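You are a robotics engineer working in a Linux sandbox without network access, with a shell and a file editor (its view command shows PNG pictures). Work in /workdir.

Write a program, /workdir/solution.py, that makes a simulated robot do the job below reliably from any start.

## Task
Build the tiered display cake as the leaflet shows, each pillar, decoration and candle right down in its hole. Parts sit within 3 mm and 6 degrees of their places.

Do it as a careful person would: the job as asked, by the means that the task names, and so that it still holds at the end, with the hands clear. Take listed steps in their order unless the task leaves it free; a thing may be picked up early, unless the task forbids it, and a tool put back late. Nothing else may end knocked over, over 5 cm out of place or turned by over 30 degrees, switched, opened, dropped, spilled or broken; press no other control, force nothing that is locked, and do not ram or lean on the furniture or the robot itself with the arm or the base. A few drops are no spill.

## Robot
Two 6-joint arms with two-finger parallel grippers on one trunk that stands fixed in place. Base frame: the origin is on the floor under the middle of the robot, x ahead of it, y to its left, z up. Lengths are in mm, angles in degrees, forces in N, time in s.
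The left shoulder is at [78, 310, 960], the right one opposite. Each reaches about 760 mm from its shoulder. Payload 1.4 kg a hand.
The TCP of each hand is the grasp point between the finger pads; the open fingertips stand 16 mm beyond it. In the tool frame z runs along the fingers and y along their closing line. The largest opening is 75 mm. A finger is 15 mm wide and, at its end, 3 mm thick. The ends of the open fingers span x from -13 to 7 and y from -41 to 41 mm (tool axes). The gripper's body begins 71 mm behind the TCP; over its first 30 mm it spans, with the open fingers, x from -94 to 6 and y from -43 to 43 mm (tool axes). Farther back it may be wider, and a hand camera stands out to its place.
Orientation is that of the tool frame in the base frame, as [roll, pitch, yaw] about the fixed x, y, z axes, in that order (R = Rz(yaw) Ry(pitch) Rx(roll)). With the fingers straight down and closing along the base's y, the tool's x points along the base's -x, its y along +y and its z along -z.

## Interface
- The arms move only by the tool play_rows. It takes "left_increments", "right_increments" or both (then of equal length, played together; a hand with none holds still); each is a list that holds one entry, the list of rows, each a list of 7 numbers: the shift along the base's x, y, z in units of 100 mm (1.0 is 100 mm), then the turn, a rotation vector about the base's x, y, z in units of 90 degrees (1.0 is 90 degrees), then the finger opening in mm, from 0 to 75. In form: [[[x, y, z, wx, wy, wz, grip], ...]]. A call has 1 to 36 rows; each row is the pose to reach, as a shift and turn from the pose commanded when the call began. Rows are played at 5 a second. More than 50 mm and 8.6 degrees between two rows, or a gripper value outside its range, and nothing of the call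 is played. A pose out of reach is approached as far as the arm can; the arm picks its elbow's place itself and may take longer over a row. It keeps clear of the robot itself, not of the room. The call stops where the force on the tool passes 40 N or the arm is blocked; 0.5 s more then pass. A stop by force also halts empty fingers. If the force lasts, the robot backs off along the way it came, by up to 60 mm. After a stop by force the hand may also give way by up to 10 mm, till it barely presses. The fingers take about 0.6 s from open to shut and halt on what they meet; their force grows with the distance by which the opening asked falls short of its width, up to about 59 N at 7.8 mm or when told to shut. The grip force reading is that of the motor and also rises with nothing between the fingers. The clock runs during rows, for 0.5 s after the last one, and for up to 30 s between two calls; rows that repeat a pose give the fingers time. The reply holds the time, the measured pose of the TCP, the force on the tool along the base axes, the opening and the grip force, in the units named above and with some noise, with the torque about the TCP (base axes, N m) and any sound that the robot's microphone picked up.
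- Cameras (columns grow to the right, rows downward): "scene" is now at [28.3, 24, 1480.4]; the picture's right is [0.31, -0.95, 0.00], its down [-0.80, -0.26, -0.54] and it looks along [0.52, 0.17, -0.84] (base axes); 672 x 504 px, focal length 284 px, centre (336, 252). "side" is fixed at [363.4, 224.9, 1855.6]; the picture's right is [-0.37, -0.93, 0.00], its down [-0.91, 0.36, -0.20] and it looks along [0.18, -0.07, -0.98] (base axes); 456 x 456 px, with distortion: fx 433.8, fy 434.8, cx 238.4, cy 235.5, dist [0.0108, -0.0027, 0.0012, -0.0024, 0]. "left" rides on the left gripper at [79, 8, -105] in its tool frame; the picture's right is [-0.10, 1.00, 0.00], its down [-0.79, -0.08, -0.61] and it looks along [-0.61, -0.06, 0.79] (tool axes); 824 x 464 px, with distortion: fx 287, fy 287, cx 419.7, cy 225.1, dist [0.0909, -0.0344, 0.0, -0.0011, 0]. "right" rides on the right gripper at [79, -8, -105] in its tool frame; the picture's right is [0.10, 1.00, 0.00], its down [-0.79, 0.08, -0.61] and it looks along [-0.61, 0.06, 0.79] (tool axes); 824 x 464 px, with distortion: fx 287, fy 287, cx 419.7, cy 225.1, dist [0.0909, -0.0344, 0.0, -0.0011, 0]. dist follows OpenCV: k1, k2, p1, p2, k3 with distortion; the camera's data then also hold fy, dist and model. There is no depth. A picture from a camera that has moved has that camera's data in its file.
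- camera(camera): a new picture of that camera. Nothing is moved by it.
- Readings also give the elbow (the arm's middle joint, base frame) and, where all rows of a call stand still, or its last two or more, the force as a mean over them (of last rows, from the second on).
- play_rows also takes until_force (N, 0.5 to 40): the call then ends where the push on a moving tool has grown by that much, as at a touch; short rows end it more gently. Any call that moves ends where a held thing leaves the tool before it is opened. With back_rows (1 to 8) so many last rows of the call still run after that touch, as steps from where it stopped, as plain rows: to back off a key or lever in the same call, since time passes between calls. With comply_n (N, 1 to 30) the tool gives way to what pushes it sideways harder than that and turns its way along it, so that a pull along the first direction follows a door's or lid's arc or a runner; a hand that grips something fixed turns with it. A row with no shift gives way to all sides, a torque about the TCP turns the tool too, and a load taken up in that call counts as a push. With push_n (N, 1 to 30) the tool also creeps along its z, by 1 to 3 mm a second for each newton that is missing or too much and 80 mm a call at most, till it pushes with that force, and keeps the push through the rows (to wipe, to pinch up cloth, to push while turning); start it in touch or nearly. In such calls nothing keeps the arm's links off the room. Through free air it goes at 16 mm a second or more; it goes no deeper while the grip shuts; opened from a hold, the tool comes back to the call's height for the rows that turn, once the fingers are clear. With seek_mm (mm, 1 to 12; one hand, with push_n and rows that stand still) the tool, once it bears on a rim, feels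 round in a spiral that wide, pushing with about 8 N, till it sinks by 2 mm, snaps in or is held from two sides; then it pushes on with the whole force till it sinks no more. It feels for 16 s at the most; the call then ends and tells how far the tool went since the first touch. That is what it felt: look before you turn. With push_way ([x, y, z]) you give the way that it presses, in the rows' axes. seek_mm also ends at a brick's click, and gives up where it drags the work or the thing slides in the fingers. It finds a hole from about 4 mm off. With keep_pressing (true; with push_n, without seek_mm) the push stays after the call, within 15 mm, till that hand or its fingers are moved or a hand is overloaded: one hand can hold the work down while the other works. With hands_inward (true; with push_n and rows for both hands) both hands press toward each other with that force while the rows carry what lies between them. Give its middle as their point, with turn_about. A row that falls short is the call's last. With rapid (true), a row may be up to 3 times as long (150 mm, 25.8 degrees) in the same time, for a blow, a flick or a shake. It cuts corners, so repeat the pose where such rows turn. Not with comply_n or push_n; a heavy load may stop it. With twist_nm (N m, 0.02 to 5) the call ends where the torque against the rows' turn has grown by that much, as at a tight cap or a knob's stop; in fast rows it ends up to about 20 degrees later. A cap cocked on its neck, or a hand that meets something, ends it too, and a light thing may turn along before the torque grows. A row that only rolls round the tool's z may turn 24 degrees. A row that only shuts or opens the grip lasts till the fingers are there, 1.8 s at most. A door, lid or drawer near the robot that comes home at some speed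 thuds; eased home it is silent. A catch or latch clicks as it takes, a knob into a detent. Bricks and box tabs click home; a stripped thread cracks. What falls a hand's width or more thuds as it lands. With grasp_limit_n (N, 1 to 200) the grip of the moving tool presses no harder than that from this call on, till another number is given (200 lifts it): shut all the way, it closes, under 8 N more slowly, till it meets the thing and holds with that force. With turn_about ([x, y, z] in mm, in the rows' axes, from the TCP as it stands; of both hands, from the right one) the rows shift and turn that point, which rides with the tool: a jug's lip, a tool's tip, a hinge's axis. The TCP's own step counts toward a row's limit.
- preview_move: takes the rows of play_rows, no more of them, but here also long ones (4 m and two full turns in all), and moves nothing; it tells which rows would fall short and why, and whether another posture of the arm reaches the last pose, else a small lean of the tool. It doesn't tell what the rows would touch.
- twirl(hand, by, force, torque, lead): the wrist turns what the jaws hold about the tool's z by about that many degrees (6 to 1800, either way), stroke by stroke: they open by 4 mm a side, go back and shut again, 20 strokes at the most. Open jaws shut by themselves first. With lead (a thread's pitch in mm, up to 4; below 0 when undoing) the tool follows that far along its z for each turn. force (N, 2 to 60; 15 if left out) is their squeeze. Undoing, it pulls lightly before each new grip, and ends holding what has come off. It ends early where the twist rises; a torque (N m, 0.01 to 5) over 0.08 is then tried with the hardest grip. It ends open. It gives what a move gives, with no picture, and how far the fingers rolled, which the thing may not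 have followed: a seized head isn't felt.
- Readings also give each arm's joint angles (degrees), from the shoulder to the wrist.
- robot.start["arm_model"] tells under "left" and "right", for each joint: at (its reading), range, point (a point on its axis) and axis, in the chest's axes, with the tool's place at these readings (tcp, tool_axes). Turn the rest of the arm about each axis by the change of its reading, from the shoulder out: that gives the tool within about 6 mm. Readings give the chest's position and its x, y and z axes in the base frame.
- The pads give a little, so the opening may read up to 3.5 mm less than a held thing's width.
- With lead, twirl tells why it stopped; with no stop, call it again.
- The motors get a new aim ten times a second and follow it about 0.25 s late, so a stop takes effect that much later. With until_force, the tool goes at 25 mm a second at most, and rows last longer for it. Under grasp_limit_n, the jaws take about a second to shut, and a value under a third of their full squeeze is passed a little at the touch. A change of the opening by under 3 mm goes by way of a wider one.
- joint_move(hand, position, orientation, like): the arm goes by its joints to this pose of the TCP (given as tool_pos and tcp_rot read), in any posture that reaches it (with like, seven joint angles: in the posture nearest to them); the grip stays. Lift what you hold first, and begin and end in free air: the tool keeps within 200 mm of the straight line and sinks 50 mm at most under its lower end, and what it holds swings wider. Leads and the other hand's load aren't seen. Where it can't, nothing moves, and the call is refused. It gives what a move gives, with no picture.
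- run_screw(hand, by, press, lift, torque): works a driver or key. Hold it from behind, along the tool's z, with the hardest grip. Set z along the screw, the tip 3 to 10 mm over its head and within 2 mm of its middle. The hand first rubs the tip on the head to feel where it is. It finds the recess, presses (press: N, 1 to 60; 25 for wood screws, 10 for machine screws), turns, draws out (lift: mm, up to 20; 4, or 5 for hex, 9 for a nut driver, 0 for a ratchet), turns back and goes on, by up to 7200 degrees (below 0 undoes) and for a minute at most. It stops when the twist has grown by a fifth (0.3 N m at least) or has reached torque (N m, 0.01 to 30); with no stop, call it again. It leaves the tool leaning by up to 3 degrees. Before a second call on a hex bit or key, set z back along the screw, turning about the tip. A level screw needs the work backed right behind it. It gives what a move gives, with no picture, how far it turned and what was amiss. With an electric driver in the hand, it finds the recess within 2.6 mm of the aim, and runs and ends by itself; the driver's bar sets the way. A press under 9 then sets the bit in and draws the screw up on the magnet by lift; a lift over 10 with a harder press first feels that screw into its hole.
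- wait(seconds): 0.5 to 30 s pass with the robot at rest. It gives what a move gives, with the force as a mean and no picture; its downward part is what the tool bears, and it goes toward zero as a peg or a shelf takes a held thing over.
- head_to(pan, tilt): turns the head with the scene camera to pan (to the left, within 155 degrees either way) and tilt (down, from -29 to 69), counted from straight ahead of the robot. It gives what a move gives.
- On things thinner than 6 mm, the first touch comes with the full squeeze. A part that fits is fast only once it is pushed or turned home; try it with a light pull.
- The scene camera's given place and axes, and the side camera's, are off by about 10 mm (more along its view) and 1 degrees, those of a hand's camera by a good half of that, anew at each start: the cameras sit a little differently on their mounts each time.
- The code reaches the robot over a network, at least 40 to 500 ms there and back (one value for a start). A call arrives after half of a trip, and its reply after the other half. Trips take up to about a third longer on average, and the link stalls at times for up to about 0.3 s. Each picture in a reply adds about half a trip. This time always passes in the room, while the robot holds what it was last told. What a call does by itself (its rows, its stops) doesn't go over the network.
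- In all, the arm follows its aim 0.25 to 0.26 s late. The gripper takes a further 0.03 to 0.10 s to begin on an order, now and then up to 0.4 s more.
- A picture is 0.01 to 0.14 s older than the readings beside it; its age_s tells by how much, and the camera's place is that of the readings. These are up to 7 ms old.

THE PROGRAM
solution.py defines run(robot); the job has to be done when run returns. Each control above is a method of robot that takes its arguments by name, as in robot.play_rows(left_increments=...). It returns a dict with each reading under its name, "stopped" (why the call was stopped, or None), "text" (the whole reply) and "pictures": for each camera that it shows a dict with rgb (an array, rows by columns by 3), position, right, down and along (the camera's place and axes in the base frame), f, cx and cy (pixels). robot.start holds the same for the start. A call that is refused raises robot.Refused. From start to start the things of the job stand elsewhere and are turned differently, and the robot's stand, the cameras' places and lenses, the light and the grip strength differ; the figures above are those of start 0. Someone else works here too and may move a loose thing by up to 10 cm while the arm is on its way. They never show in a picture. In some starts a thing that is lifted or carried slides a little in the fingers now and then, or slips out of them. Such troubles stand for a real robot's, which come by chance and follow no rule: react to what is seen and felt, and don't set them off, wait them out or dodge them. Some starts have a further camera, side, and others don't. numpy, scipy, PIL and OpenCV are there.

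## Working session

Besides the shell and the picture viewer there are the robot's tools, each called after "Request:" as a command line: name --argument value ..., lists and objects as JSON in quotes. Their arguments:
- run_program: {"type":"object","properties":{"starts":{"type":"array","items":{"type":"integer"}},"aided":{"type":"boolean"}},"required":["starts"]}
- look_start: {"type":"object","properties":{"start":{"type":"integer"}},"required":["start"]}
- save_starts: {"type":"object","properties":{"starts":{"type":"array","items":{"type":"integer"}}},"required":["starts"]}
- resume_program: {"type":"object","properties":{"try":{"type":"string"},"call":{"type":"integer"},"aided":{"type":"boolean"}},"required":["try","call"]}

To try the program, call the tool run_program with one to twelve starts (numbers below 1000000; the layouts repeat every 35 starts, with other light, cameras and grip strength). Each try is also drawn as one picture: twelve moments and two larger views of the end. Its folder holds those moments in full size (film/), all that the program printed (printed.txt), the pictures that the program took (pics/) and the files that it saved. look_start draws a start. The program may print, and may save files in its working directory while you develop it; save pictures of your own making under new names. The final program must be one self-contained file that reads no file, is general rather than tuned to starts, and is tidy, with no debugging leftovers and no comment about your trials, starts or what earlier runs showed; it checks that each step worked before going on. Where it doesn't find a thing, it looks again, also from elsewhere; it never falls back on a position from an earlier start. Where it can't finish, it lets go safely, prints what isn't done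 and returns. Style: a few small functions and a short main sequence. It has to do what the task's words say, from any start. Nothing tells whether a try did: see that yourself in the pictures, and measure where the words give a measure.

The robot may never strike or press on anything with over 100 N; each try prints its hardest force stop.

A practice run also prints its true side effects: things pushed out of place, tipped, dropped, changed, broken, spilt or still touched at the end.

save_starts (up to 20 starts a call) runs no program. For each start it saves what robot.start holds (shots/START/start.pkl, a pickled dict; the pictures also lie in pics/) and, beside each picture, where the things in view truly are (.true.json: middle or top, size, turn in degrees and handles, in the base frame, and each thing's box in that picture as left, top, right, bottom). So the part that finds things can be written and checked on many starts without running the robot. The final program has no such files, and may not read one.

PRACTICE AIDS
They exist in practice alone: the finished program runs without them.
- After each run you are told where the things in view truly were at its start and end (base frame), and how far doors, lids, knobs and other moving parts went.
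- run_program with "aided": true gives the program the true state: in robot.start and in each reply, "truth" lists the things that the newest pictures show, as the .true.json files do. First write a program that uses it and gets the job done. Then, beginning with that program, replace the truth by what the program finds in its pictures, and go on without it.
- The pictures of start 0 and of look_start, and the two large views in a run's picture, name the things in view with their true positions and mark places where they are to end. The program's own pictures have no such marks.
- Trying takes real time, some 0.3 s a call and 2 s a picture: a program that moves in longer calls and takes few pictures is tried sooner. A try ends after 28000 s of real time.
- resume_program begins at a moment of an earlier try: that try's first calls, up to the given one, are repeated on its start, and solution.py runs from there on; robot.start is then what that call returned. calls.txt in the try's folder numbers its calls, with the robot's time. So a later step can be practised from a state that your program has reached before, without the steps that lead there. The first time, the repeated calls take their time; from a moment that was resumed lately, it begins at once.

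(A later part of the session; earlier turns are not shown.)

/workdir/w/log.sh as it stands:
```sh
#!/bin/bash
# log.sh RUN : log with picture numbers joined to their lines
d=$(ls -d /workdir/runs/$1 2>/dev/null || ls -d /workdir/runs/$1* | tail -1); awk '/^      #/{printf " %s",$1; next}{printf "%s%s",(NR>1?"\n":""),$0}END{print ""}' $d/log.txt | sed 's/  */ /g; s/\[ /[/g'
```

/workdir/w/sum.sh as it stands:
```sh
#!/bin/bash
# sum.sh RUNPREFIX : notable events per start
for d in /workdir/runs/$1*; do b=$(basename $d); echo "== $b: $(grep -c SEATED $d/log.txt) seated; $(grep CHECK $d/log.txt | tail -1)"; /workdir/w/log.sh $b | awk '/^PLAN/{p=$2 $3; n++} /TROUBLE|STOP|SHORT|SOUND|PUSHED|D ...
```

Request:
run_program --starts '[60,61,62,63,64,65,66,67,68,69,57,58]'

```text
start 60: the program ran to its end; ended at 1628 s after 528 calls; force stops 0; side effects: none; picture: runs/033_start60/film.png
truly, at the start (base frame, mm): large cake tier middle [564.0, 171.0, 781.0], turned -97.0 degrees; cake pillar middle [485.0, 603.0, 796.0], turned -93.0 degrees; sugar rose middle [429.0, 606.0, 781.0], turned -93.0 degrees; candle holder middle [472.0, -214.0, 765.0], turned -90.0 degrees; cake candle middle [528.0, -214.0, 780.0], turned -90.0 degrees; cake pillar middle [483.0, 553.0, 796.0], turned -93.0 degrees; sugar rose middle [427.0, 556.0, 781.0], turned -93.0 degrees; candle holder middle [472.0, -164.0, 765.0], turned -90.0 degrees; cake candle middle [528.0, -164.0, 780.0], turned -90.0 degrees; cake pillar middle [481.0, 503.0, 796.0], turned -93.0 degrees; sugar rose middle [425.0, 506.0, 781.0], turned -93.0 degrees; candle holder middle [472.0, -114.0, 765.0], turned -90.0 degrees; cake candle middle [528.0, -114.0, 780.0], turned -90.0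 degrees; cake pillar middle [479.0, 453.0, 796.0], turned -93.0 degrees; sugar rose middle [423.0, 456.0, 781.0], turned -93.0 degrees; candle holder middle [472.0, -64.0, 765.0], turned -90.0 degrees
truly, at the end (base frame, mm): large cake tier middle [427.0, 201.0, 781.0], turned -102.0 degrees; cake pillar middle [402.0, 240.0, 836.0], turned -145.0 degrees; sugar rose middle [502.0, 184.0, 821.0], turned -136.0 degrees; candle holder middle [472.0, -214.0, 765.0], turned -90.0 degrees; cake candle middle [528.0, -214.0, 780.0], turned -90.0 degrees; cake pillar middle [388.0, 175.0, 836.0], turned -158.0 degrees; sugar rose middle [411.0, 127.0, 821.0], turned -103.0 degrees; candle holder middle [472.0, -164.0, 765.0], turned -90.0 degrees; cake candle middle [528.0, -164.0, 780.0], turned -90.0 degrees; cake pillar middle [466.0, 225.0, 836.0], turned -148.0 degrees; sugar rose middle [443.0, 275.0, 821.0], turned 167.0 degrees; candle holder middle [472.0, -114.0, 765.0], turned -90.0 degrees; cake candle middle [528.0, -114.0, 780.0], turned -90.0 degrees; cake pillar middle [452.0, 162.0, 836.0], turned -163.0 degrees; sugar rose middle [353.0, 216.0, 821.0], turned -131.0 degrees; candle holder middle [472.0, -64.0, 765.0], turned -90.0 degrees
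Not done: the large tier is not where it was
Not on the cake: 1 x small tier
Not on the cake: 4 x candle holder
Not on the cake: 4 x candle
Not on the cake: 1 x heart

start 61: the program ran to its end; ended at 3418 s after 1103 calls; force stops 3, the hardest at 53 N; side effects: none; picture: runs/033_start61/film.png
truly, at the start (base frame, mm): large cake tier middle [613.0, 175.0, 781.0], turned -89.0 degrees; cake pillar middle [455.0, 608.0, 796.0], turned -79.0 degrees; sugar rose middle [401.0, 597.0, 781.0], turned -79.0 degrees; candle holder middle [415.0, -204.0, 765.0], turned -103.0 degrees; cake candle middle [470.0, -217.0, 780.0], turned -103.0 degrees; cake pillar middle [465.0, 559.0, 796.0], turned -79.0 degrees; sugar rose middle [410.0, 548.0, 781.0], turned -79.0 degrees; candle holder middle [426.0, -155.0, 765.0], turned -103.0 degrees; cake candle middle [481.0, -168.0, 780.0], turned -103.0 degrees; cake pillar middle [475.0, 510.0, 796.0], turned -79.0 degrees; sugar rose middle [420.0, 499.0, 781.0], turned -79.0 degrees; candle holder middle [437.0, -107.0, 765.0], turned -103.0 degrees; cake candle middle [492.0, -119.0, 780.0], turned -103.0 degrees; cake pillar middle [485.0, 461.0, 796.0], turned -79.0 degrees; sugar rose middle [430.0, 450.0, 781.0], turned -79.0 degrees; candle holder middle [448.0, -58.0, 765.0], turned -103.0 degrees
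truly, at the end (base frame, mm): large cake tier middle [468.0, 203.0, 781.0], turned -90.0 degrees; cake pillar middle [435.0, 236.0, 836.0], turned -148.0 degrees; sugar rose middle [544.0, 203.0, 821.0], turned -128.0 degrees; candle holder middle [426.0, 203.0, 940.0], turned -43.0 degrees; cake candle middle [470.0, 159.0, 977.0], turned -91.0 degrees; cake pillar middle [435.0, 169.0, 836.0], turned -162.0 degrees; sugar rose middle [469.0, 127.0, 821.0], turned 149.0 degrees; candle holder middle [468.0, 246.0, 940.0], turned -123.0 degrees; cake candle middle [468.0, 246.0, 977.0], turned -125.0 degrees; cake pillar middle [501.0, 236.0, 836.0], turned -139.0 degrees; sugar rose middle [469.0, 279.0, 821.0], turned -180.0 degrees; candle holder middle [469.0, 159.0, 940.0], turned -43.0 degrees; cake candle middle [511.0, 202.0, 977.0], turned -83.0 degrees; cake pillar middle [502.0, 170.0, 836.0], turned -147.0 degrees; sugar rose middle [392.0, 203.0, 821.0], turned -113.0 degrees; candle holder middle [512.0, 202.0, 940.0], turned -62.0 degrees
Not done: the low rack is not where it was
Not on the cake: 1 x heart

start 62: the program ran to its end; ended at 1138 s after 418 calls; force stops 0; side effects: none; picture: runs/033_start62/film.png
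truly, at the start (base frame, mm): large cake tier middle [592.0, 186.0, 781.0], turned -88.0 degrees; cake pillar middle [458.0, 562.0, 796.0], turned -76.0 degrees; sugar rose middle [404.0, 548.0, 781.0], turned -76.0 degrees; candle holder middle [436.0, -250.0, 765.0], turned -96.0 degrees; cake candle middle [492.0, -256.0, 780.0], turned -96.0 degrees; cake pillar middle [470.0, 513.0, 796.0], turned -76.0 degrees; sugar rose middle [416.0, 499.0, 781.0], turned -76.0 degrees; candle holder middle [442.0, -201.0, 765.0], turned -96.0 degrees; cake candle middle [497.0, -206.0, 780.0], turned -96.0 degrees; cake pillar middle [483.0, 465.0, 796.0], turned -76.0 degrees; sugar rose middle [429.0, 451.0, 781.0], turned -76.0 degrees; candle holder middle [447.0, -151.0, 765.0], turned -96.0 degrees; cake candle middle [503.0, -157.0, 780.0], turned -96.0 degrees; cake pillar middle [495.0, 417.0, 796.0], turned -76.0 degrees; sugar rose middle [441.0, 403.0, 781.0], turned -76.0 degrees; candle holder middle [452.0, -101.0, 765.0], turned -96.0 degrees
truly, at the end (base frame, mm): large cake tier middle [475.0, 158.0, 781.0], turned -87.0 degrees; cake pillar middle [440.0, 189.0, 836.0], turned -124.0 degrees; sugar rose middle [550.0, 162.0, 821.0], turned -126.0 degrees; candle holder middle [436.0, -250.0, 765.0], turned -96.0 degrees; cake candle middle [492.0, -256.0, 780.0], turned -96.0 degrees; cake pillar middle [443.0, 124.0, 836.0], turned -158.0 degrees; sugar rose middle [472.0, 234.0, 821.0], turned -177.0 degrees; candle holder middle [442.0, -201.0, 765.0], turned -96.0 degrees; cake candle middle [497.0, -206.0, 780.0], turned -96.0 degrees; cake pillar middle [506.0, 193.0, 836.0], turned -142.0 degrees; sugar rose middle [400.0, 155.0, 821.0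], turned -126.0 degrees; candle holder middle [447.0, -151.0, 765.0], turned -96.0 degrees; cake candle middle [503.0, -157.0, 780.0], turned -96.0 degrees; cake pillar middle [509.0, 127.0, 836.0], turned -148.0 degrees; sugar rose middle [478.0, 83.0, 821.0], turned -132.0 degrees; candle holder middle [452.0, -101.0, 765.0], turned -96.0 degrees
Not done: the hand has no room to put in a small tier
Not on the cake: 1 x small tier
Not on the cake: 4 x candle holder
Not on the cake: 4 x candle
Not on the cake: 1 x heart

start 63: the program ran to its end; ended at 2201 s after 832 calls; force stops 0; side effects: none; picture: runs/033_start63/film.png
truly, at the start (base frame, mm): large cake tier middle [562.0, 153.0, 781.0], turned -94.0 degrees; cake pillar middle [508.0, 577.0, 796.0], turned -90.0 degrees; sugar rose middle [452.0, 577.0, 781.0], turned -90.0 degrees; candle holder middle [408.0, -246.0, 765.0], turned -95.0 degrees; cake candle middle [464.0, -250.0, 780.0], turned -95.0 degrees; cake pillar middle [508.0, 527.0, 796.0], turned -90.0 degrees; sugar rose middle [452.0, 527.0, 781.0], turned -90.0 degrees; candle holder middle [413.0, -196.0, 765.0], turned -95.0 degrees; cake candle middle [468.0, -200.0, 780.0], turned -95.0 degrees; cake pillar middle [508.0, 477.0, 796.0], turned -90.0 degrees; sugar rose middle [452.0, 477.0, 781.0], turned -90.0 degrees; candle holder middle [417.0, -146.0, 765.0], turned -95.0 degrees; cake candle middle [473.0, -151.0, 780.0], turned -95.0 degrees; cake pillar middle [508.0, 427.0, 796.0], turned -90.0 degrees; sugar rose middle [452.0, 427.0, 781.0], turned -90.0 degrees; candle holder middle [421.0, -96.0, 765.0], turned -95.0 degrees
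truly, at the end (base frame, mm): large cake tier middle [571.0, 145.0, 781.0], turned -86.0 degrees; cake pillar middle [536.0, 176.0, 836.0], turned -122.0 degrees; sugar rose middle [647.0, 149.0, 821.0], turned -125.0 degrees; candle holder middle [529.0, 142.0, 940.0], turned -40.0 degrees; cake candle middle [530.0, 142.0, 977.0], turned -49.0 degrees; cake pillar middle [541.0, 110.0, 836.0], turned -151.0 degrees; sugar rose middle [576.0, 69.0, 821.0], turned -87.0 degrees; candle holder middle [569.0, 188.0, 940.0], turned -116.0 degrees; cake candle middle [569.0, 188.0, 977.0], turned -115.0 degrees; cake pillar middle [602.0, 180.0, 836.0], turned -135.0 degrees; sugar rose middle [566.0, 220.0, 821.0], turned -176.0 degrees; candle holder middle [575.0, 102.0, 940.0], turned -34.0 degrees; cake candle middle [575.0, 103.0, 977.0], turned -19.0 degrees; cake pillar middle [606.0, 114.0, 836.0], turned -143.0 degrees; sugar rose middle [495.0, 141.0, 821.0], turned -117.0 degrees; candle holder middle [615.0, 149.0, 940.0], turned -40.0 degrees

start 64: the program ran to its end; ended at 3325 s after 1172 calls; force stops 0; side effects: none; picture: runs/033_start64/film.png
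truly, at the start (base frame, mm): large cake tier middle [571.0, 169.0, 781.0], turned -88.0 degrees; cake pillar middle [467.0, 549.0, 796.0], turned -93.0 degrees; sugar rose middle [411.0, 552.0, 781.0], turned -93.0 degrees; candle holder middle [392.0, -221.0, 765.0], turned -111.0 degrees; cake candle middle [444.0, -240.0, 780.0], turned -111.0 degrees; cake pillar middle [465.0, 499.0, 796.0], turned -93.0 degrees; sugar rose middle [409.0, 502.0, 781.0], turned -93.0 degrees; candle holder middle [409.0, -174.0, 765.0], turned -111.0 degrees; cake candle middle [462.0, -193.0, 780.0], turned -111.0 degrees; cake pillar middle [462.0, 449.0, 796.0], turned -93.0 degrees; sugar rose middle [406.0, 452.0, 781.0], turned -93.0 degrees; candle holder middle [427.0, -127.0, 765.0], turned -111.0 degrees; cake candle middle [479.0, -147.0, 780.0], turned -111.0 degrees; cake pillar middle [460.0, 400.0, 796.0], turned -93.0 degrees; sugar rose middle [404.0, 402.0, 781.0], turned -93.0 degrees; candle holder middle [444.0, -80.0, 765.0], turned -111.0 degrees
truly, at the end (base frame, mm): large cake tier middle [572.0, 161.0, 781.0], turned -92.0 degrees; cake pillar middle [605.0, 193.0, 836.0], turned 14.0 degrees; sugar rose middle [647.0, 159.0, 821.0], turned -135.0 degrees; candle holder middle [529.0, 161.0, 940.0], turned -50.0 degrees; cake candle middle [572.0, 118.0, 977.0], turned -39.0 degrees; cake pillar middle [539.0, 195.0, 836.0], turned -139.0 degrees; sugar rose middle [569.0, 86.0, 821.0], turned -84.0 degrees; candle holder middle [572.0, 204.0, 940.0], turned -150.0 degrees; cake candle middle [573.0, 203.0, 977.0], turned -144.0 degrees; cake pillar middle [537.0, 129.0, 836.0], turned -159.0 degrees; sugar rose middle [573.0, 237.0, 821.0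], turned 180.0 degrees; candle holder middle [572.0, 118.0, 940.0], turned -46.0 degrees; cake candle middle [614.0, 160.0, 977.0], turned -79.0 degrees; cake pillar middle [603.0, 127.0, 836.0], turned -160.0 degrees; sugar rose middle [496.0, 163.0, 821.0], turned -136.0 degrees; candle holder middle [615.0, 160.0, 940.0], turned -63.0 degrees

start 65: the program ran to its end; ended at 2013 s after 775 calls; force stops 0; side effects: none; picture: runs/033_start65/film.png
truly, at the start (base frame, mm): large cake tier middle [603.0, 160.0, 781.0], turned -94.0 degrees; cake pillar middle [480.0, 582.0, 796.0], turned -83.0 degrees; sugar rose middle [424.0, 575.0, 781.0], turned -83.0 degrees; candle holder middle [456.0, -216.0, 765.0], turned -87.0 degrees; cake candle middle [512.0, -213.0, 780.0], turned -87.0 degrees; cake pillar middle [486.0, 532.0, 796.0], turned -83.0 degrees; sugar rose middle [430.0, 526.0, 781.0], turned -83.0 degrees; candle holder middle [453.0, -166.0, 765.0], turned -87.0 degrees; cake candle middle [509.0, -163.0, 780.0], turned -87.0 degrees; cake pillar middle [492.0, 483.0, 796.0], turned -83.0 degrees; sugar rose middle [436.0, 476.0, 781.0], turned -83.0 degrees; candle holder middle [451.0, -116.0, 765.0], turned -87.0 degrees; cake candle middle [507.0, -113.0, 780.0], turned -87.0 degrees; cake pillar middle [498.0, 433.0, 796.0], turned -83.0 degrees; sugar rose middle [442.0, 426.0, 781.0], turned -83.0 degrees; candle holder middle [448.0, -66.0, 765.0], turned -87.0 degrees
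truly, at the end (base frame, mm): large cake tier middle [599.0, 149.0, 781.0], turned -95.0 degrees; cake pillar middle [569.0, 185.0, 836.0], turned -131.0 degrees; sugar rose middle [674.0, 144.0, 821.0], turned -133.0 degrees; candle holder middle [596.0, 108.0, 940.0], turned -5.0 degrees; cake candle middle [596.0, 108.0, 977.0], turned -16.0 degrees; cake pillar middle [563.0, 120.0, 836.0], turned -159.0 degrees; sugar rose middle [592.0, 74.0, 821.0], turned 145.0 degrees; candle holder middle [557.0, 154.0, 940.0], turned -37.0 degrees; cake candle middle [557.0, 154.0, 977.0], turned -44.0 degrees; cake pillar middle [634.0, 180.0, 836.0], turned -141.0 degrees; sugar rose middle [604.0, 225.0, 821.0], turned 176.0 degrees; candle holder middle [603.0, 193.0, 940.0], turned -119.0 degrees; cake candle middle [603.0, 193.0, 977.0], turned -112.0 degrees; cake pillar middle [629.0, 114.0, 836.0], turned -149.0 degrees; sugar rose middle [523.0, 156.0, 821.0], turned -118.0 degrees; candle holder middle [642.0, 147.0, 940.0], turned -50.0 degrees

start 66: the program ran to its end; ended at 1945 s after 768 calls; force stops 0; side effects: none; picture: runs/033_start66/film.png
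truly, at the start (base frame, mm): large cake tier middle [593.0, 166.0, 781.0], turned -93.0 degrees; cake pillar middle [480.0, 552.0, 796.0], turned -88.0 degrees; sugar rose middle [424.0, 550.0, 781.0], turned -88.0 degrees; candle holder middle [467.0, -274.0, 765.0], turned -89.0 degrees; cake candle middle [523.0, -273.0, 780.0], turned -89.0 degrees; cake pillar middle [482.0, 502.0, 796.0], turned -88.0 degrees; sugar rose middle [426.0, 500.0, 781.0], turned -88.0 degrees; candle holder middle [466.0, -224.0, 765.0], turned -89.0 degrees; cake candle middle [522.0, -223.0, 780.0], turned -89.0 degrees; cake pillar middle [484.0, 452.0, 796.0], turned -88.0 degrees; sugar rose middle [428.0, 450.0, 781.0], turned -88.0 degrees; candle holder middle [466.0, -174.0, 765.0], turned -89.0 degrees; cake candle middle [522.0, -173.0, 780.0], turned -89.0 degrees; cake pillar middle [485.0, 402.0, 796.0], turned -88.0 degrees; sugar rose middle [429.0, 400.0, 781.0], turned -88.0 degrees; candle holder middle [465.0, -124.0, 765.0], turned -89.0 degrees
truly, at the end (base frame, mm): large cake tier middle [602.0, 161.0, 781.0], turned -96.0 degrees; cake pillar middle [572.0, 197.0, 836.0], turned -141.0 degrees; sugar rose middle [677.0, 153.0, 821.0], turned -135.0 degrees; candle holder middle [560.0, 167.0, 940.0], turned -97.0 degrees; cake candle middle [560.0, 167.0, 977.0], turned -82.0 degrees; cake pillar middle [566.0, 132.0, 836.0], turned -163.0 degrees; sugar rose middle [593.0, 86.0, 821.0], turned -97.0 degrees; candle holder middle [607.0, 204.0, 940.0], turned -132.0 degrees; cake candle middle [598.0, 120.0, 977.0], turned -17.0 degrees; cake pillar middle [638.0, 190.0, 836.0], turned -147.0 degrees; sugar rose middle [610.0, 236.0, 821.0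], turned 174.0 degrees; candle holder middle [597.0, 119.0, 940.0], turned -21.0 degrees; cake candle middle [607.0, 204.0, 977.0], turned -128.0 degrees; cake pillar middle [631.0, 125.0, 836.0], turned -158.0 degrees; sugar rose middle [527.0, 169.0, 821.0], turned -126.0 degrees; candle holder middle [645.0, 157.0, 940.0], turned -51.0 degrees

start 67: the program ran to its end; ended at 2126 s after 787 calls; force stops 0; side effects: none; picture: runs/033_start67/film.png
truly, at the start (base frame, mm): large cake tier middle [607.0, 170.0, 781.0], turned -83.0 degrees; cake pillar middle [554.0, 600.0, 796.0], turned -92.0 degrees; sugar rose middle [498.0, 602.0, 781.0], turned -92.0 degrees; candle holder middle [476.0, -238.0, 765.0], turned -77.0 degrees; cake candle middle [531.0, -225.0, 780.0], turned -77.0 degrees; cake pillar middle [552.0, 550.0, 796.0], turned -92.0 degrees; sugar rose middle [496.0, 552.0, 781.0], turned -92.0 degrees; candle holder middle [465.0, -189.0, 765.0], turned -77.0 degrees; cake candle middle [520.0, -176.0, 780.0], turned -77.0 degrees; cake pillar middle [550.0, 500.0, 796.0], turned -92.0 degrees; sugar rose middle [494.0, 502.0, 781.0], turned -92.0 degrees; candle holder middle [454.0, -140.0, 765.0], turned -77.0 degrees; cake candle middle [509.0, -128.0, 780.0], turned -77.0 degrees; cake pillar middle [548.0, 450.0, 796.0], turned -92.0 degrees; sugar rose middle [492.0, 452.0, 781.0], turned -92.0 degrees; candle holder middle [443.0, -91.0, 765.0], turned -77.0 degrees
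truly, at the end (base frame, mm): large cake tier middle [609.0, 153.0, 781.0], turned -80.0 degrees; cake pillar middle [570.0, 180.0, 836.0], turned -137.0 degrees; sugar rose middle [621.0, 78.0, 821.0], turned -73.0 degrees; candle holder middle [565.0, 146.0, 940.0], turned -19.0 degrees; cake candle middle [566.0, 147.0, 977.0], turned -60.0 degrees; cake pillar middle [581.0, 115.0, 836.0], turned -151.0 degrees; sugar rose middle [683.0, 166.0, 821.0], turned -132.0 degrees; candle holder middle [600.0, 197.0, 940.0], turned -111.0 degrees; cake candle middle [600.0, 196.0, 977.0], turned -111.0 degrees; cake pillar middle [635.0, 192.0, 836.0], turned -134.0 degrees; sugar rose middle [594.0, 228.0, 821.0], turned -170.0 degrees; candle holder middle [615.0, 112.0, 940.0], turned -5.0 degrees; cake candle middle [615.0, 112.0, 977.0], turned -112.0 degrees; cake pillar middle [646.0, 127.0, 836.0], turned -144.0 degrees; sugar rose middle [533.0, 140.0, 821.0], turned -124.0 degrees; candle holder middle [650.0, 163.0, 940.0], turned -34.0 degrees

start 68: the program ran to its end; ended at 3072 s after 989 calls; force stops 0; side effects: none; picture: runs/033_start68/film.png
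truly, at the start (base frame, mm): large cake tier middle [574.0, 156.0, 781.0], turned -86.0 degrees; cake pillar middle [558.0, 549.0, 796.0], turned -91.0 degrees; sugar rose middle [502.0, 550.0, 781.0], turned -91.0 degrees; candle holder middle [475.0, -259.0, 765.0], turned -89.0 degrees; cake candle middle [531.0, -258.0, 780.0], turned -89.0 degrees; cake pillar middle [558.0, 499.0, 796.0], turned -91.0 degrees; sugar rose middle [502.0, 500.0, 781.0], turned -91.0 degrees; candle holder middle [474.0, -209.0, 765.0], turned -89.0 degrees; cake candle middle [530.0, -208.0, 780.0], turned -89.0 degrees; cake pillar middle [557.0, 449.0, 796.0], turned -91.0 degrees; sugar rose middle [501.0, 450.0, 781.0], turned -91.0 degrees; candle holder middle [473.0, -159.0, 765.0], turned -89.0 degrees; cake candle middle [529.0, -158.0, 780.0], turned -89.0 degrees; cake pillar middle [556.0, 399.0, 796.0], turned -91.0 degrees; sugar rose middle [500.0, 400.0, 781.0], turned -91.0 degrees; candle holder middle [472.0, -109.0, 765.0], turned -89.0 degrees
truly, at the end (base frame, mm): large cake tier middle [575.0, 147.0, 781.0], turned -87.0 degrees; cake pillar middle [539.0, 178.0, 836.0], turned -131.0 degrees; sugar rose middle [650.0, 151.0, 821.0], turned 175.0 degrees; candle holder middle [576.0, 104.0, 940.0], turned 0.0 degrees; cake candle middle [570.0, 190.0, 977.0], turned -53.0 degrees; cake pillar middle [543.0, 112.0, 836.0], turned -159.0 degrees; sugar rose middle [578.0, 71.0, 821.0], turned -87.0 degrees; candle holder middle [570.0, 190.0, 940.0], turned -131.0 degrees; cake candle middle [530.0, 145.0, 977.0], turned -81.0 degrees; cake pillar middle [605.0, 182.0, 836.0], turned -154.0 degrees; sugar rose middle [570.0, 222.0, 821.0], turned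 -176.0 degrees; candle holder middle [530.0, 145.0, 940.0], turned -39.0 degrees; cake candle middle [576.0, 105.0, 977.0], turned -122.0 degrees; cake pillar middle [609.0, 116.0, 836.0], turned -161.0 degrees; sugar rose middle [499.0, 143.0, 821.0], turned -125.0 degrees; candle holder middle [616.0, 150.0, 940.0], turned -41.0 degrees

start 69: the program ran to its end; ended at 2199 s after 804 calls; force stops 0; side effects: none; picture: runs/033_start69/film.png
truly, at the start (base frame, mm): large cake tier middle [604.0, 164.0, 781.0], turned -97.0 degrees; cake pillar middle [439.0, 564.0, 796.0], turned -85.0 degrees; sugar rose middle [384.0, 559.0, 781.0], turned -85.0 degrees; candle holder middle [410.0, -211.0, 765.0], turned -95.0 degrees; cake candle middle [465.0, -216.0, 780.0], turned -95.0 degrees; cake pillar middle [444.0, 515.0, 796.0], turned -85.0 degrees; sugar rose middle [388.0, 509.0, 781.0], turned -85.0 degrees; candle holder middle [414.0, -161.0, 765.0], turned -95.0 degrees; cake candle middle [470.0, -166.0, 780.0], turned -95.0 degrees; cake pillar middle [448.0, 465.0, 796.0], turned -85.0 degrees; sugar rose middle [393.0, 460.0, 781.0], turned -85.0 degrees; candle holder middle [418.0, -112.0, 765.0], turned -95.0 degrees; cake candle middle [474.0, -117.0, 780.0], turned -95.0 degrees; cake pillar middle [453.0, 415.0, 796.0], turned -85.0 degrees; sugar rose middle [397.0, 410.0, 781.0], turned -85.0 degrees; candle holder middle [423.0, -62.0, 765.0], turned -95.0 degrees
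truly, at the end (base frame, mm): large cake tier middle [619.0, 156.0, 781.0], turned -101.0 degrees; cake pillar middle [592.0, 195.0, 836.0], turned -138.0 degrees; sugar rose middle [693.0, 142.0, 821.0], turned -140.0 degrees; candle holder middle [625.0, 199.0, 940.0], turned -136.0 degrees; cake candle middle [577.0, 164.0, 977.0], turned -55.0 degrees; cake pillar middle [580.0, 130.0, 836.0], turned -166.0 degrees; sugar rose middle [604.0, 82.0, 821.0], turned -101.0 degrees; candle holder middle [610.0, 114.0, 940.0], turned -41.0 degrees; cake candle middle [610.0, 113.0, 977.0], turned -36.0 degrees; cake pillar middle [657.0, 183.0, 836.0], turned -150.0 degrees; sugar rose middle [632.0, 231.0, 821.0], turned 170.0 degrees; candle holder middle [576.0, 164.0, 940.0], turned -55.0 degrees; cake candle middle [626.0, 199.0, 977.0], turned -136.0 degrees; cake pillar middle [644.0, 118.0, 836.0], turned -159.0 degrees; sugar rose middle [544.0, 170.0, 821.0], turned -130.0 degrees; candle holder middle [660.0, 148.0, 940.0], turned -57.0 degrees

start 57: the program ran to its end; ended at 2229 s after 803 calls; force stops 0; side effects: none; picture: runs/033_start57/film.png
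truly, at the start (base frame, mm): large cake tier middle [576.0, 179.0, 781.0], turned -77.0 degrees; cake pillar middle [480.0, 569.0, 796.0], turned -101.0 degrees; sugar rose middle [425.0, 580.0, 781.0], turned -101.0 degrees; candle holder middle [433.0, -238.0, 765.0], turned -95.0 degrees; cake candle middle [489.0, -243.0, 780.0], turned -95.0 degrees; cake pillar middle [471.0, 520.0, 796.0], turned -101.0 degrees; sugar rose middle [416.0, 531.0, 781.0], turned -101.0 degrees; candle holder middle [437.0, -188.0, 765.0], turned -95.0 degrees; cake candle middle [493.0, -193.0, 780.0], turned -95.0 degrees; cake pillar middle [461.0, 471.0, 796.0], turned -101.0 degrees; sugar rose middle [406.0, 482.0, 781.0], turned -101.0 degrees; candle holder middle [441.0, -138.0, 765.0], turned -95.0 degrees; cake candle middle [497.0, -143.0, 780.0], turned -95.0 degrees; cake pillar middle [452.0, 422.0, 796.0], turned -101.0 degrees; sugar rose middle [397.0, 433.0, 781.0], turned -101.0 degrees; candle holder middle [445.0, -89.0, 765.0], turned -95.0 degrees
truly, at the end (base frame, mm): large cake tier middle [573.0, 167.0, 781.0], turned -82.0 degrees; cake pillar middle [536.0, 195.0, 836.0], turned -149.0 degrees; sugar rose middle [584.0, 92.0, 821.0], turned -89.0 degrees; candle holder middle [531.0, 161.0, 940.0], turned -37.0 degrees; cake candle middle [532.0, 161.0, 977.0], turned -92.0 degrees; cake pillar middle [545.0, 129.0, 836.0], turned -163.0 degrees; sugar rose middle [648.0, 178.0, 821.0], turned -142.0 degrees; candle holder middle [568.0, 209.0, 940.0], turned -127.0 degrees; cake candle middle [568.0, 208.0, 977.0], turned -127.0 degrees; cake pillar middle [602.0, 205.0, 836.0], turned -146.0 degrees; sugar rose middle [563.0, 242.0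, 821.0], turned -172.0 degrees; candle holder middle [580.0, 124.0, 940.0], turned -18.0 degrees; cake candle middle [580.0, 125.0, 977.0], turned -123.0 degrees; cake pillar middle [610.0, 139.0, 836.0], turned -153.0 degrees; sugar rose middle [498.0, 156.0, 821.0], turned -157.0 degrees; candle holder middle [616.0, 173.0, 940.0], turned -50.0 degrees

start 58: the program ran to its end; ended at 2468 s after 877 calls; force stops 0; side effects: none; picture: runs/033_start58/film.png
truly, at the start (base frame, mm): large cake tier middle [612.0, 191.0, 781.0], turned -89.0 degrees; cake pillar middle [537.0, 578.0, 796.0], turned -100.0 degrees; sugar rose middle [482.0, 588.0, 781.0], turned -100.0 degrees; candle holder middle [426.0, -235.0, 765.0], turned -95.0 degrees; cake candle middle [482.0, -239.0, 780.0], turned -95.0 degrees; cake pillar middle [528.0, 529.0, 796.0], turned -100.0 degrees; sugar rose middle [473.0, 539.0, 781.0], turned -100.0 degrees; candle holder middle [430.0, -185.0, 765.0], turned -95.0 degrees; cake candle middle [486.0, -189.0, 780.0], turned -95.0 degrees; cake pillar middle [519.0, 480.0, 796.0], turned -100.0 degrees; sugar rose middle [464.0, 490.0, 781.0], turned -100.0 degrees; candle holder middle [434.0, -135.0, 765.0], turned -95.0 degrees; cake candle middle [490.0, -140.0, 780.0], turned -95.0 degrees; cake pillar middle [510.0, 431.0, 796.0], turned -100.0 degrees; sugar rose middle [455.0, 441.0, 781.0], turned -100.0 degrees; candle holder middle [438.0, -85.0, 765.0], turned -95.0 degrees
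truly, at the end (base frame, mm): large cake tier middle [601.0, 187.0, 781.0], turned -94.0 degrees; cake pillar middle [570.0, 222.0, 836.0], turned -145.0 degrees; sugar rose middle [676.0, 182.0, 821.0], turned 168.0 degrees; candle holder middle [558.0, 191.0, 940.0], turned -47.0 degrees; cake candle middle [558.0, 191.0, 977.0], turned -58.0 degrees; cake pillar middle [566.0, 156.0, 836.0], turned -161.0 degrees; sugar rose middle [595.0, 112.0, 821.0], turned -95.0 degrees; candle holder middle [605.0, 229.0, 940.0], turned -126.0 degrees; cake candle middle [604.0, 229.0, 977.0], turned -126.0 degrees; cake pillar middle [637.0, 217.0, 836.0], turned -145.0 degrees; sugar rose middle [607.0, 262.0, 821.0], turned 175.0 degrees; candle holder middle [596.0, 144.0, 940.0], turned -50.0 degrees; cake candle middle [596.0, 144.0, 977.0], turned -139.0 degrees; cake pillar middle [631.0, 151.0, 836.0], turned -156.0 degrees; sugar rose middle [525.0, 193.0, 821.0], turned -139.0 degrees; candle holder middle [644.0, 183.0, 940.0], turned -49.0 degrees
```

```bash
cd /workdir; w/sum.sh 033 22
```

```text
== 033_start57: 20 seated; CHECK END call 803 sim 2229.30 real 2882 cpu 350
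 1 bellleft: DRAWN [454.1 174.2 822.0] 13.53 goal [455.0 173.0 822.0]
 2 pillarleft: NOTE moving [0.1 0.6 -2.5]
 3 pillarleft: NOTE moving [-0.1 0.3 -2.9]
 4 pillarleft: NOTE moving [1.8 1.7 -0.3]
 9 roseleft: NOTE moving [-0.3 0.4 -2.5]
 14 candleholder: NOTE moving [-0.6 0.6 -2.6]
 15 candleholder: NOTE moving [1.5 -1.4 -2.1]
 18 candleleft: NOTE moving [2.1 1.3 0.7]
 19 candleleft: NOTE moving [1.4 2.1 -0.4]
 23 heartleft: NOTE moving [1.6 1.8 -0.7]
 23 heartleft: PUSHED -35.00 [510.6 166.7 822.0] 11.76 home [582.5 175.4 822.0] 13.99
 23 heartleft: PUSHED 5.00 [581.4 173.0 822.0] 8.31 home [582.5 175.4 822.0] 13.99
== 033_start58: 20 seated; CHECK END call 877 sim 2468.10 real 3216 cpu 359
 2 bellleft: DRAWN [516.1 193.6 822.0] 0.15 goal [513.7 191.3 822.0]
 3 pillarleft: NOTE moving [0.9 2.2 -0.9]
 5 pillarleft: NOTE moving [1.6 2.0 -0.0]
 6 pillarleft: NOTE moving [-1.0 0.2 -2.3]
 7 roseleft: NOTE moving [1.3 1.9 -1.0]
 8 roseleft: NOTE moving [-0.7 1.7 -1.9]
 10 roseleft: NOTE moving [1.2 2.4 0.3]
 14 smalltier: NOTE moving [0.5 1.5 -2.3]
 20 candleleft: NOTE moving [1.2 2.2 0.2]
 22 candleleft: NOTE moving [2.5 -1.6 -0.7]
 24 heartleft: PUSHED -5.00 [594.8 192.2 822.0] -4.07 home [611.6 194.7 822.0] 0.89
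== 033_start60: 10 seated; CHECK END call 528 sim 1627.60 real 2129 cpu 255
 1 bellleft: DRAWN [453.5 185.5 822.0] -7.64 goal [455.0 185.6 822.0]
 2 pillarleft: NOTE moving [-1.9 0.9 -1.4]
 5 pillarleft: NOTE moving [0.6 2.3 0.8]
 9 roseleft: NOTE moving [0.2 2.4 0.7]
 12 smalltier: NOTE moving [3.6 -3.0 -6.9]
 12 smalltier: TROUBLE the small tier is not where it was
 12 smalltier: SOUND 405 heard: thud
 13 smalltier: TROUBLE the large tier is not where it was
 14 smalltier: TROUBLE the large tier is not where it was
 14 smalltier: TROUBLE the large tier is not where it was
 15 smalltier: TROUBLE the large tier is not where it was
 15 smalltier: TROUBLE the large tier is not where it was
 16 smalltier: TROUBLE the large tier is not where it was
 16 smalltier: TROUBLE the left hand found no free way
== 033_start61: 21 seated; CHECK END call 1103 sim 3417.60 real 4486 cpu 631
 2 bellleft: DRAWN [470.2 190.8 822.0] 0.92 goal [470.2 191.1 822.0]
 5 pillarleft: NOTE moving [0.5 2.7 0.6]
 16 candleholder: NOTE moving [0.4 2.1 1.5]
 17 candleholder: TROUBLE the candle holder did not go into its place
 17 candleholder: TROUBLE the candle holder is not to be seen in the hand
 17 candleholder: NOTE moving [-0.3 1.3 -2.2]
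 17 candleholder: TROUBLE the candle holder did not go into its place
 17 candleholder: TROUBLE the candle holder did not go into its place
 17 candleholder: STOPPED 648 stopped in row 2 (right hand): the force on the tool passed its limit at 44 N (the readings are from after the stop); the commanded pose is 
 17 candleholder: STOPPED 649 stopped in row 3 (right hand): the force on the tool passed its limit at 53 N (the readings are from after the stop); the commanded pose is 
 17 candleholder: STOPPED 650 stopped in row 3 (right hand): the force on the tool passed its limit at 46 N (the readings are from after the stop); the commanded pose is 
 17 candleholder: TROUBLE the candle holder is not to be seen in the hand
 17 candleholder: NOTE moving [0.6 -2.2 -1.2]
 21 candleholder: NOTE moving [-0.3 2.5 0.0]
 23 candleleft: NOTE moving [0.5 2.4 1.0]
 27 candleleft: NOTE moving [-0.0 2.0 1.5]
 29 candleleft: NOTE moving [0.2 2.0 1.6]
 31 heartright: NOTE moving [1.0 -2.2 -0.8]
 31 heartright: TROUBLE the heart could not be brought over its place
 31 heartright: NOTE moving [-0.2 -1.3 -2.2]
 31 heartright: TROUBLE the heart could not be brought over its place
 31 heartright: NOTE moving [-0.5 -1.5 -2.0]
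== 033_start62: 10 seated; CHECK END call 418 sim 1138.40 real 1387 cpu 164
 2 bellleft: DRAWN [472.7 147.6 822.0] 2.28 goal [474.4 147.1 822.0]
 6 pillarleft: NOTE moving [-1.5 -0.6 -2.1]
 7 roseleft: NOTE moving [-0.8 -0.1 -2.5]
 10 roseleft: NOTE moving [-0.8 0.2 -2.4]
 12 pinktier: TROUBLE the pink tier is not where it was
 14 smalltier: TROUBLE the hand has no room to put in a small tier
 15 smalltier: TROUBLE the hand has no room to put in a small tier
 16 smalltier: TROUBLE the hand has no room to put in a small tier
 17 smalltier: TROUBLE the hand has no room to put in a small tier
 18 smalltier: TROUBLE the hand has no room to put in a small tier
 19 smalltier: TROUBLE the hand has no room to put in a small tier
 20 smalltier: TROUBLE the hand has no room to put in a small tier
== 033_start63: 20 seated; CHECK END call 832 sim 2200.50 real 2905 cpu 355
 2 bellleft: NOTE moving [-0.9 0.4 -2.4]
 2 bellleft: DRAWN [464.0 180.7 822.0] -3.02 goal [467.3 179.9 822.0]
 7 roseleft: NOTE moving [-1.3 -0.4 -2.4]
 8 roseleft: NOTE moving [-1.2 0.6 -2.2]
 8 roseleft: TROUBLE the rose did not go into its place
 8 roseleft: NOTE moving [-0.8 1.9 -2.1]
 9 roseleft: NOTE moving [0.1 1.2 -2.4]
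 12 pinktier: NOTE moving [1.1 2.2 0.5]
 24 heartleft: NOTE moving [0.9 0.1 -2.4]
 24 heartleft: PUSHED -40.00 [531.0 145.5 822.0] 2.91 home [562.2 151.4 822.0] -3.87
 24 heartleft: PUSHED 10.00 [558.6 146.0 822.0] 4.08 home [562.2 151.4 822.0] -3.87
== 033_start64: 21 seated; CHECK END call 1172 sim 3324.50 real 4141 cpu 475
 2 bellleft: NOTE moving [3.0 1.3 0.1]
 2 bellleft: DRAWN [459.3 166.9 822.0] 3.08 goal [455.0 167.1 822.0]
 4 pillarleft: NOTE moving [0.4 1.5 -2.1]
 4 pillarleft: TROUBLE the pillar did not go into its place
 4 pillarleft: NOTE moving [-0.5 0.1 -2.8]
 4 pillarleft: NOTE moving [0.4 0.0 -2.5]
 4 pillarleft: TROUBLE the pillar did not go into its place
 4 pillarleft: NOTE moving [-0.0 -1.5 -3.3]
 4 pillarleft: NOTE moving [0.4 -0.9 -2.8]
 4 pillarleft: NOTE moving [0.7 -0.8 -2.7]
 4 pillarleft: TROUBLE the pillar did not go into its place
 4 pillarleft: NOTE moving [-0.5 -0.5 -2.5]
 4 pillarleft: NOTE moving [0.1 -0.2 -2.9]
 4 pillarleft: TROUBLE the pillar did not go into its place
 4 pillarleft: NOTE moving [2.0 3.0 -0.0]
 4 pillarleft: NOTE moving [1.7 1.5 -1.6]
 8 roseleft: NOTE moving [-1.5 -0.7 -3.6]
 8 roseleft: NOTE moving [-0.4 -0.5 -2.5]
 24 heartleft: PUSHED -40.00 [508.4 150.0 822.0] 5.56 home [577.2 168.0 822.0] 2.66
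 24 heartleft: PUSHED 15.00 [574.9 165.1 822.0] 0.07 home [577.2 168.0 822.0] 2.66
== 033_start65: 20 seated; CHECK END call 775 sim 2012.70 real 2696 cpu 334
 2 bellleft: DRAWN [456.8 176.2 822.0] -5.17 goal [455.0 176.1 822.0]
 8 roseleft: NOTE moving [-0.9 1.3 -1.9]
 10 roseleft: NOTE moving [1.1 2.2 0.8]
 13 smalltier: NOTE moving [1.6 -1.6 1.2]
 14 candleholder: NOTE moving [1.6 1.2 -1.9]
 16 candleholder: NOTE moving [2.0 2.5 1.3]
 22 heartleft: PUSHED -40.00 [496.2 164.2 822.0] -7.88 home [598.8 158.0 822.0] -4.48
 22 heartleft: PUSHED -5.00 [583.7 155.5 822.0] -6.13 home [598.8 158.0 822.0] -4.48
== 033_start66: 20 seated; CHECK END call 768 sim 1944.80 real 2718 cpu 365
 1 bellleft: DRAWN [453.8 152.6 822.0] -3.16 goal [455.0 152.5 822.0]
 4 pillarleft: NOTE moving [1.4 2.2 0.2]
 7 roseleft: NOTE moving [-0.4 1.4 -2.1]
 13 smalltier: NOTE moving [1.1 -1.9 1.3]
 15 candleholder: NOTE moving [1.7 2.0 0.2]
 17 candleholder: NOTE moving [1.2 2.2 -0.5]
 18 candleholder: NOTE moving [-0.4 -2.7 -0.2]
 19 candleleft: NOTE moving [1.7 1.9 0.4]
 23 heartleft: PUSHED -40.00 [498.7 132.9 822.0] 1.32 home [598.3 165.3 822.0] -3.03
 23 heartleft: PUSHED 10.00 [577.0 153.7 822.0] -5.23 home [598.3 165.3 822.0] -3.03
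 23 heartleft: PUSHED 30.00 [598.0 162.2 822.0] -4.91 home [598.3 165.3 822.0] -3.03
== 033_start67: 21 seated; CHECK END call 787 sim 2125.40 real 2772 cpu 341
 2 bellleft: DRAWN [483.6 189.6 822.0] 7.34 goal [480.1 188.6 822.0]
 5 pillarleft: NOTE moving [-0.7 -0.4 -2.4]
 6 pillarleft: NOTE moving [-1.4 -0.8 -2.0]
 7 roseleft: NOTE moving [-1.1 -0.6 -2.2]
 17 candleholder: NOTE moving [0.9 0.4 2.9]
 19 candleholder: NOTE moving [-1.1 -0.4 -2.3]
 24 heartleft: PUSHED -30.00 [568.0 183.1 822.0] 8.13 home [608.9 168.9 822.0] 6.53
 24 heartleft: PUSHED -20.00 [605.1 174.2 822.0] 9.64 home [608.9 168.9 822.0] 6.53
== 033_start68: 21 seated; CHECK END call 989 sim 3072.10 real 3787 cpu 362
 1 bellleft: DRAWN [491.6 148.3 822.0] 3.48 goal [491.4 146.8 822.0]
 2 pillarleft: NOTE moving [-1.2 -0.2 -2.4]
 7 roseleft: NOTE moving [1.4 0.5 -2.1]
 7 roseleft: NOTE moving [-0.5 0.9 -2.6]
 13 candleholder: NOTE moving [1.6 1.3 -1.5]
 13 candleholder: TROUBLE the candle holder did not go into its place
 13 candleholder: NOTE moving [1.6 1.2 1.6]
 13 candleholder: TROUBLE the candle holder did not go into its place
 13 candleholder: NOTE moving [-1.8 1.0 -1.8]
 22 candleright: NOTE moving [-0.4 -1.4 -2.2]
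 23 heartleft: PUSHED -10.00 [567.1 143.4 822.0] 4.70 home [572.5 148.5 822.0] 3.78
== 033_start69: 20 seated; CHECK END call 804 sim 2198.90 real 2800 cpu 354
 2 bellleft: DRAWN [457.6 174.9 822.0] -6.57 goal [458.9 173.2 822.0]
 11 pinktier: TROUBLE the pink tier is not where it was
 12 pinktier: NOTE moving [0.5 1.3 -4.6]
 16 candleholder: NOTE moving [1.2 1.6 1.5]
 24 heartleft: PUSHED -40.00 [495.6 158.1 822.0] -8.07 home [605.2 166.8 822.0] -7.23
 24 heartleft: PUSHED 5.00 [579.4 162.1 822.0] -9.53 home [605.2 166.8 822.0] -7.23
 24 heartleft: PUSHED 10.00 [603.3 163.1 822.0] -9.17 home [605.2 166.8 822.0] -7.23
```

```bash
cd /workdir; w/log.sh 033_start60 | awk '/CHECK pink/{p=1} p' | cut -c1-220 | head -90; grep -n "^40[0-9]\|^39[0-9]" runs/033_start60/calls.txt | cut -c1-200
```

```text
CHECK pink tier call 399 sim 1063.70 real 1330 cpu 146
PLAN small tier left [50.0 -67.5 -7.5 12.0 25.0] [603.1 -50.4 785.0]
 travel right [230.0 -530.0 1050.0] rise 0 0 spare 12.0 [30.0 30.0] 33
 travel left [541.8 -7.2 885.7] rise 300 130 spare -3.2 [18.8 -5.3] 22
NOTE moving [3.6 -3.0 -6.9]
 sight left small tier [0.3 -12.5 4.2 -1.6 0.0 -0.1] share 1.00 28
TROUBLE the small tier is not where it was
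CHECK trouble call 404 sim 1087.50 real 1369 cpu 153
SOUND 405 heard: thud
 travel left [230.0 530.0 1050.0] rise 30 0 spare 12.0 [21.8 30.0] 32
 travel right [434.4 -118.4 1018.6] rise 0 0 spare 12.0 [30.0 30.0] 22
 sight right small tier [3.8 -22.0 -3.7 -1.6 -0.0 0.5] share 0.91 213
 travel right [230.0 -530.0 1050.0] rise 0 0 spare 12.0 [30.0 30.0] 22
PLAN small tier left [50.0 -67.5 0.0 9.5 25.0] [606.7 -66.0 785.0]
 travel left [546.0 -21.8 885.7] rise 90 0 spare 0.1 [30.0 4.7] 33
 sight left small tier [-0.6 -3.9 3.5 -0.7 0.1 -0.0] share 0.93 117
 travel left [603.9 -63.2 820.7] rise 0 0 spare 3.0 [3.2 22.6] 7
 sight left small tier [0.9 -0.5 0.8 0.3 -0.1 0.0] share 0.91 188
 sight left small tier [-0.4 0.4 0.1 -0.1 -0.2 0.0] share 0.56 202 #134
 settle [0.0 0.4 -3.0 -0.6 0.1 -0.0]
 settle [4.2 -1.3 11.1 -0.6 -0.8 -0.1]
 settle [-2.1 0.4 -5.2 0.3 0.6 0.1]
 grasp miss [-2.1 0.4 -5.2 0.3 0.6 0.1]
 gripped small tier 55.00 [0.2 0.0 -1.0 -0.0 -0.2 0.1] 23.70
 lifted 55.00 [-0.1 0.5 -0.3 0.0 0.2 -0.1] [5.0 -3.2 -2.9]
 in hand [0.1 -0.2 0.4 0.3 0.5 -0.0] [(0.65, 159), (0.65, 159)]
 side view 35.00 121 0.43
 travel left [446.7 183.1 1027.0] rise 120 0 spare 4.8 [14.7 30.0] 21
 travel right [503.6 29.9 1046.3] rise 0 0 spare 12.0 [30.0 30.0] 32
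 in hand [-0.1 -0.0 0.0 -0.1 -0.1 -0.0] [(0.69, 159), (0.69, 159)]
 sight left large tier [-2.9 -19.9 6.5 0.1 1.7 -1.6] share 0.26 208 #135
 sight right large tier [-34.3 -41.8 -46.4 -6.3 0.4 6.2] share 0.35 110 #136
TROUBLE the large tier is not where it was
CHECK trouble call 426 sim 1168.70 real 1484 cpu 170
 travel right [230.0 -530.0 1050.0] rise 0 0 spare 12.0 [30.0 30.0] 32
 travel left [230.0 530.0 1050.0] rise 0 0 spare 8.9 [30.0 30.0] 20
 travel right [332.2 46.8 1018.6] rise 0 0 spare 3.0 [30.0 18.9] 27
 sight right large tier [-25.4 12.8 6.6 1.6 0.3 -5.3] share 0.57 975 #137
 travel right [230.0 -530.0 1050.0] rise 0 0 spare 3.0 [18.5 30.0] 27
 travel left [604.0 -62.5 809.0] rise 0 0 spare 8.3 [30.0 26.3] 33
PLAN small tier left [55.0 -75.0 -52.5 11.1 25.0] [606.8 -69.0 785.0]
 travel left [546.8 -24.2 885.2] rise 0 0 spare 3.0 [4.8 22.5] 8
 sight left small tier [0.2 -0.7 -0.5 0.0 0.1 -0.0] share 1.00 82
 travel left [605.5 -63.7 820.2] rise 0 0 spare 4.6 [22.6 22.9] 7
 sight left small tier [-1.1 -2.2 0.1 0.3 -0.1 -0.0] share 0.81 193
 sight left small tier [0.3 -0.7 -0.1 -0.0 -0.1 -0.0] share 0.56 172 #138
 settle [-0.1 1.2 -2.0 0.0 0.2 0.2]
 settle [1.1 -0.1 3.0 -0.2 -0.4 0.1]
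 settle [0.7 -0.8 1.2 -0.0 -0.1 -0.2]
 grasp miss [0.7 -0.8 1.2 -0.0 -0.1 -0.2]
 gripped small tier 55.70 [-0.2 -0.5 -0.3 -0.1 -0.1 -0.0] 23.60
 lifted 55.70 [-1.0 1.0 -8.1 0.3 0.6 0.1] [2.0 -2.1 -4.3]
 in hand [0.1 -0.0 0.4 0.3 0.0 -0.0] [(0.63, 163), (0.63, 163)]
 side view 35.00 127 0.73
 travel left [427.6 193.8 1033.6] rise 30 0 spare 0.9 [6.9 30.0] 20
 travel right [404.5 57.1 1076.4] rise 0 0 spare 11.1 [29.1 30.0] 33
 in hand [-0.1 0.0 0.1 -0.2 -0.0 0.0] [(0.7, 163), (0.7, 164)]
 sight left large tier [-27.8 -31.0 13.9 -2.0 1.9 3.8] share 0.21 242 #139
 sight right large tier [-33.2 -41.5 -39.9 -6.2 2.7 3.1] share 0.33 144 #140
TROUBLE the large tier is not where it was
CHECK trouble call 452 sim 1278.70 real 1644 cpu 193
 travel right [230.0 -530.0 1050.0] rise 0 0 spare 12.0 [30.0 30.0] 33
 travel left [230.0 530.0 1050.0] rise 0 0 spare 4.0 [30.0 30.0] 30
 travel right [313.3 49.6 1018.6] rise 0 0 spare 3.0 [30.0 13.2] 27
 sight right large tier [0.1 -0.3 0.6 0.1 0.2 -0.1] share 0.57 989 #141
 travel right [230.0 -530.0 1050.0] rise 0 0 spare 3.0 [12.8 30.0] 27
 side view 35.00 127 0.73
 travel left [428.4 193.1 1033.5] rise 0 0 spare 5.0 [30.0 30.0] 30
 travel right [397.0 -8.0 1102.6] rise 0 0 spare 12.0 [30.0 30.0] 33
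 in hand [-0.1 0.0 0.0 -0.0 0.0 0.0] [(0.71, 164), (0.71, 165)]
 sight left large tier [4.2 -23.5 9.1 -3.5 -0.3 -1.9] share 0.17 235 #142
 sight right large tier [-33.9 -45.6 -44.4 -6.8 2.6 3.3] share 0.30 202 #143
TROUBLE the large tier is not where it was
CHECK trouble call 461 sim 1336.10 real 1725 cpu 208
 travel right [230.0 -530.0 1050.0] rise 0 0 spare 12.0 [30.0 30.0] 33
 travel left [230.0 530.0 1050.0] rise 30 0 spare 12.0 [27.8 30.0] 31
 travel right [313.8 49.1 1018.6] rise 0 0 spare 3.0 [29.9 13.6] 27
 sight right large tier [0.1 0.5 -0.2 -0.1 -0.1 0.1] share 0.58 990 #144
 travel right [230.0 -530.0 1050.0] rise 0 0 spare 3.0 [12.8 30.0] 27
 travel left [605.2 -68.3 815.5] rise 0 0 spare 12.0 [30.0 30.0] 33
PLAN small tier left [55.0 -75.0 -22.5 11.1 25.0] [606.3 -72.9 785.0]
 travel left [546.6 -27.7 885.2] rise 0 0 spare 3.0 [8.3 24.3] 8
 sight left small tier [-1.7 0.4 0.1 -0.3 0.2 0.0] share 0.98 85
 travel left [603.2 -65.9 820.2] rise 0 0 spare 4.9 [25.8 22.9] 7
 sight left small tier [-1.0 -2.5 0.1 0.3 0.0 -0.0] share 0.82 202
 sight left small tier [0.2 -0.4 -0.3 0.0 -0.2 -0.0] share 0.56 172 #145
 settle [-0.7 -0.0 -2.2 -0.1 0.1 -0.1]
 grasp miss [-0.7 -0.0 -2.2 -0.1 0.1 -0.1]
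 gripped small tier 55.40 [-0.2 0.3 0.1 0.1 0.2 -0.0] 24.40
 lifted 55.40 [-2.3 0.9 -5.7 0.4 0.6 0.1] [1.4 0.9 -2.7]
390:390 1052.4 s camera
391:391 1052.8 s camera
392:392 1055.3 s play_rows
393:393 1058.5 s play_rows
394:394 1058.7 s camera
395:395 1059.0 s camera
396:396 1061.8 s play_rows
397:397 1063.7 s play_rows
398:398 1063.9 s camera
399:399 1064.3 s camera
400:400 1077.4 s play_rows
401:401 1085.8 s play_rows
402:402 1086.0 s camera
403:403 1087.5 s wait
404:404 1087.7 s camera
405:405 1090.6 s play_rows
406:406 1098.2 s play_rows
407:407 1103.7 s play_rows
408:408 1103.9 s camera
409:409 1109.7 s play_rows
```

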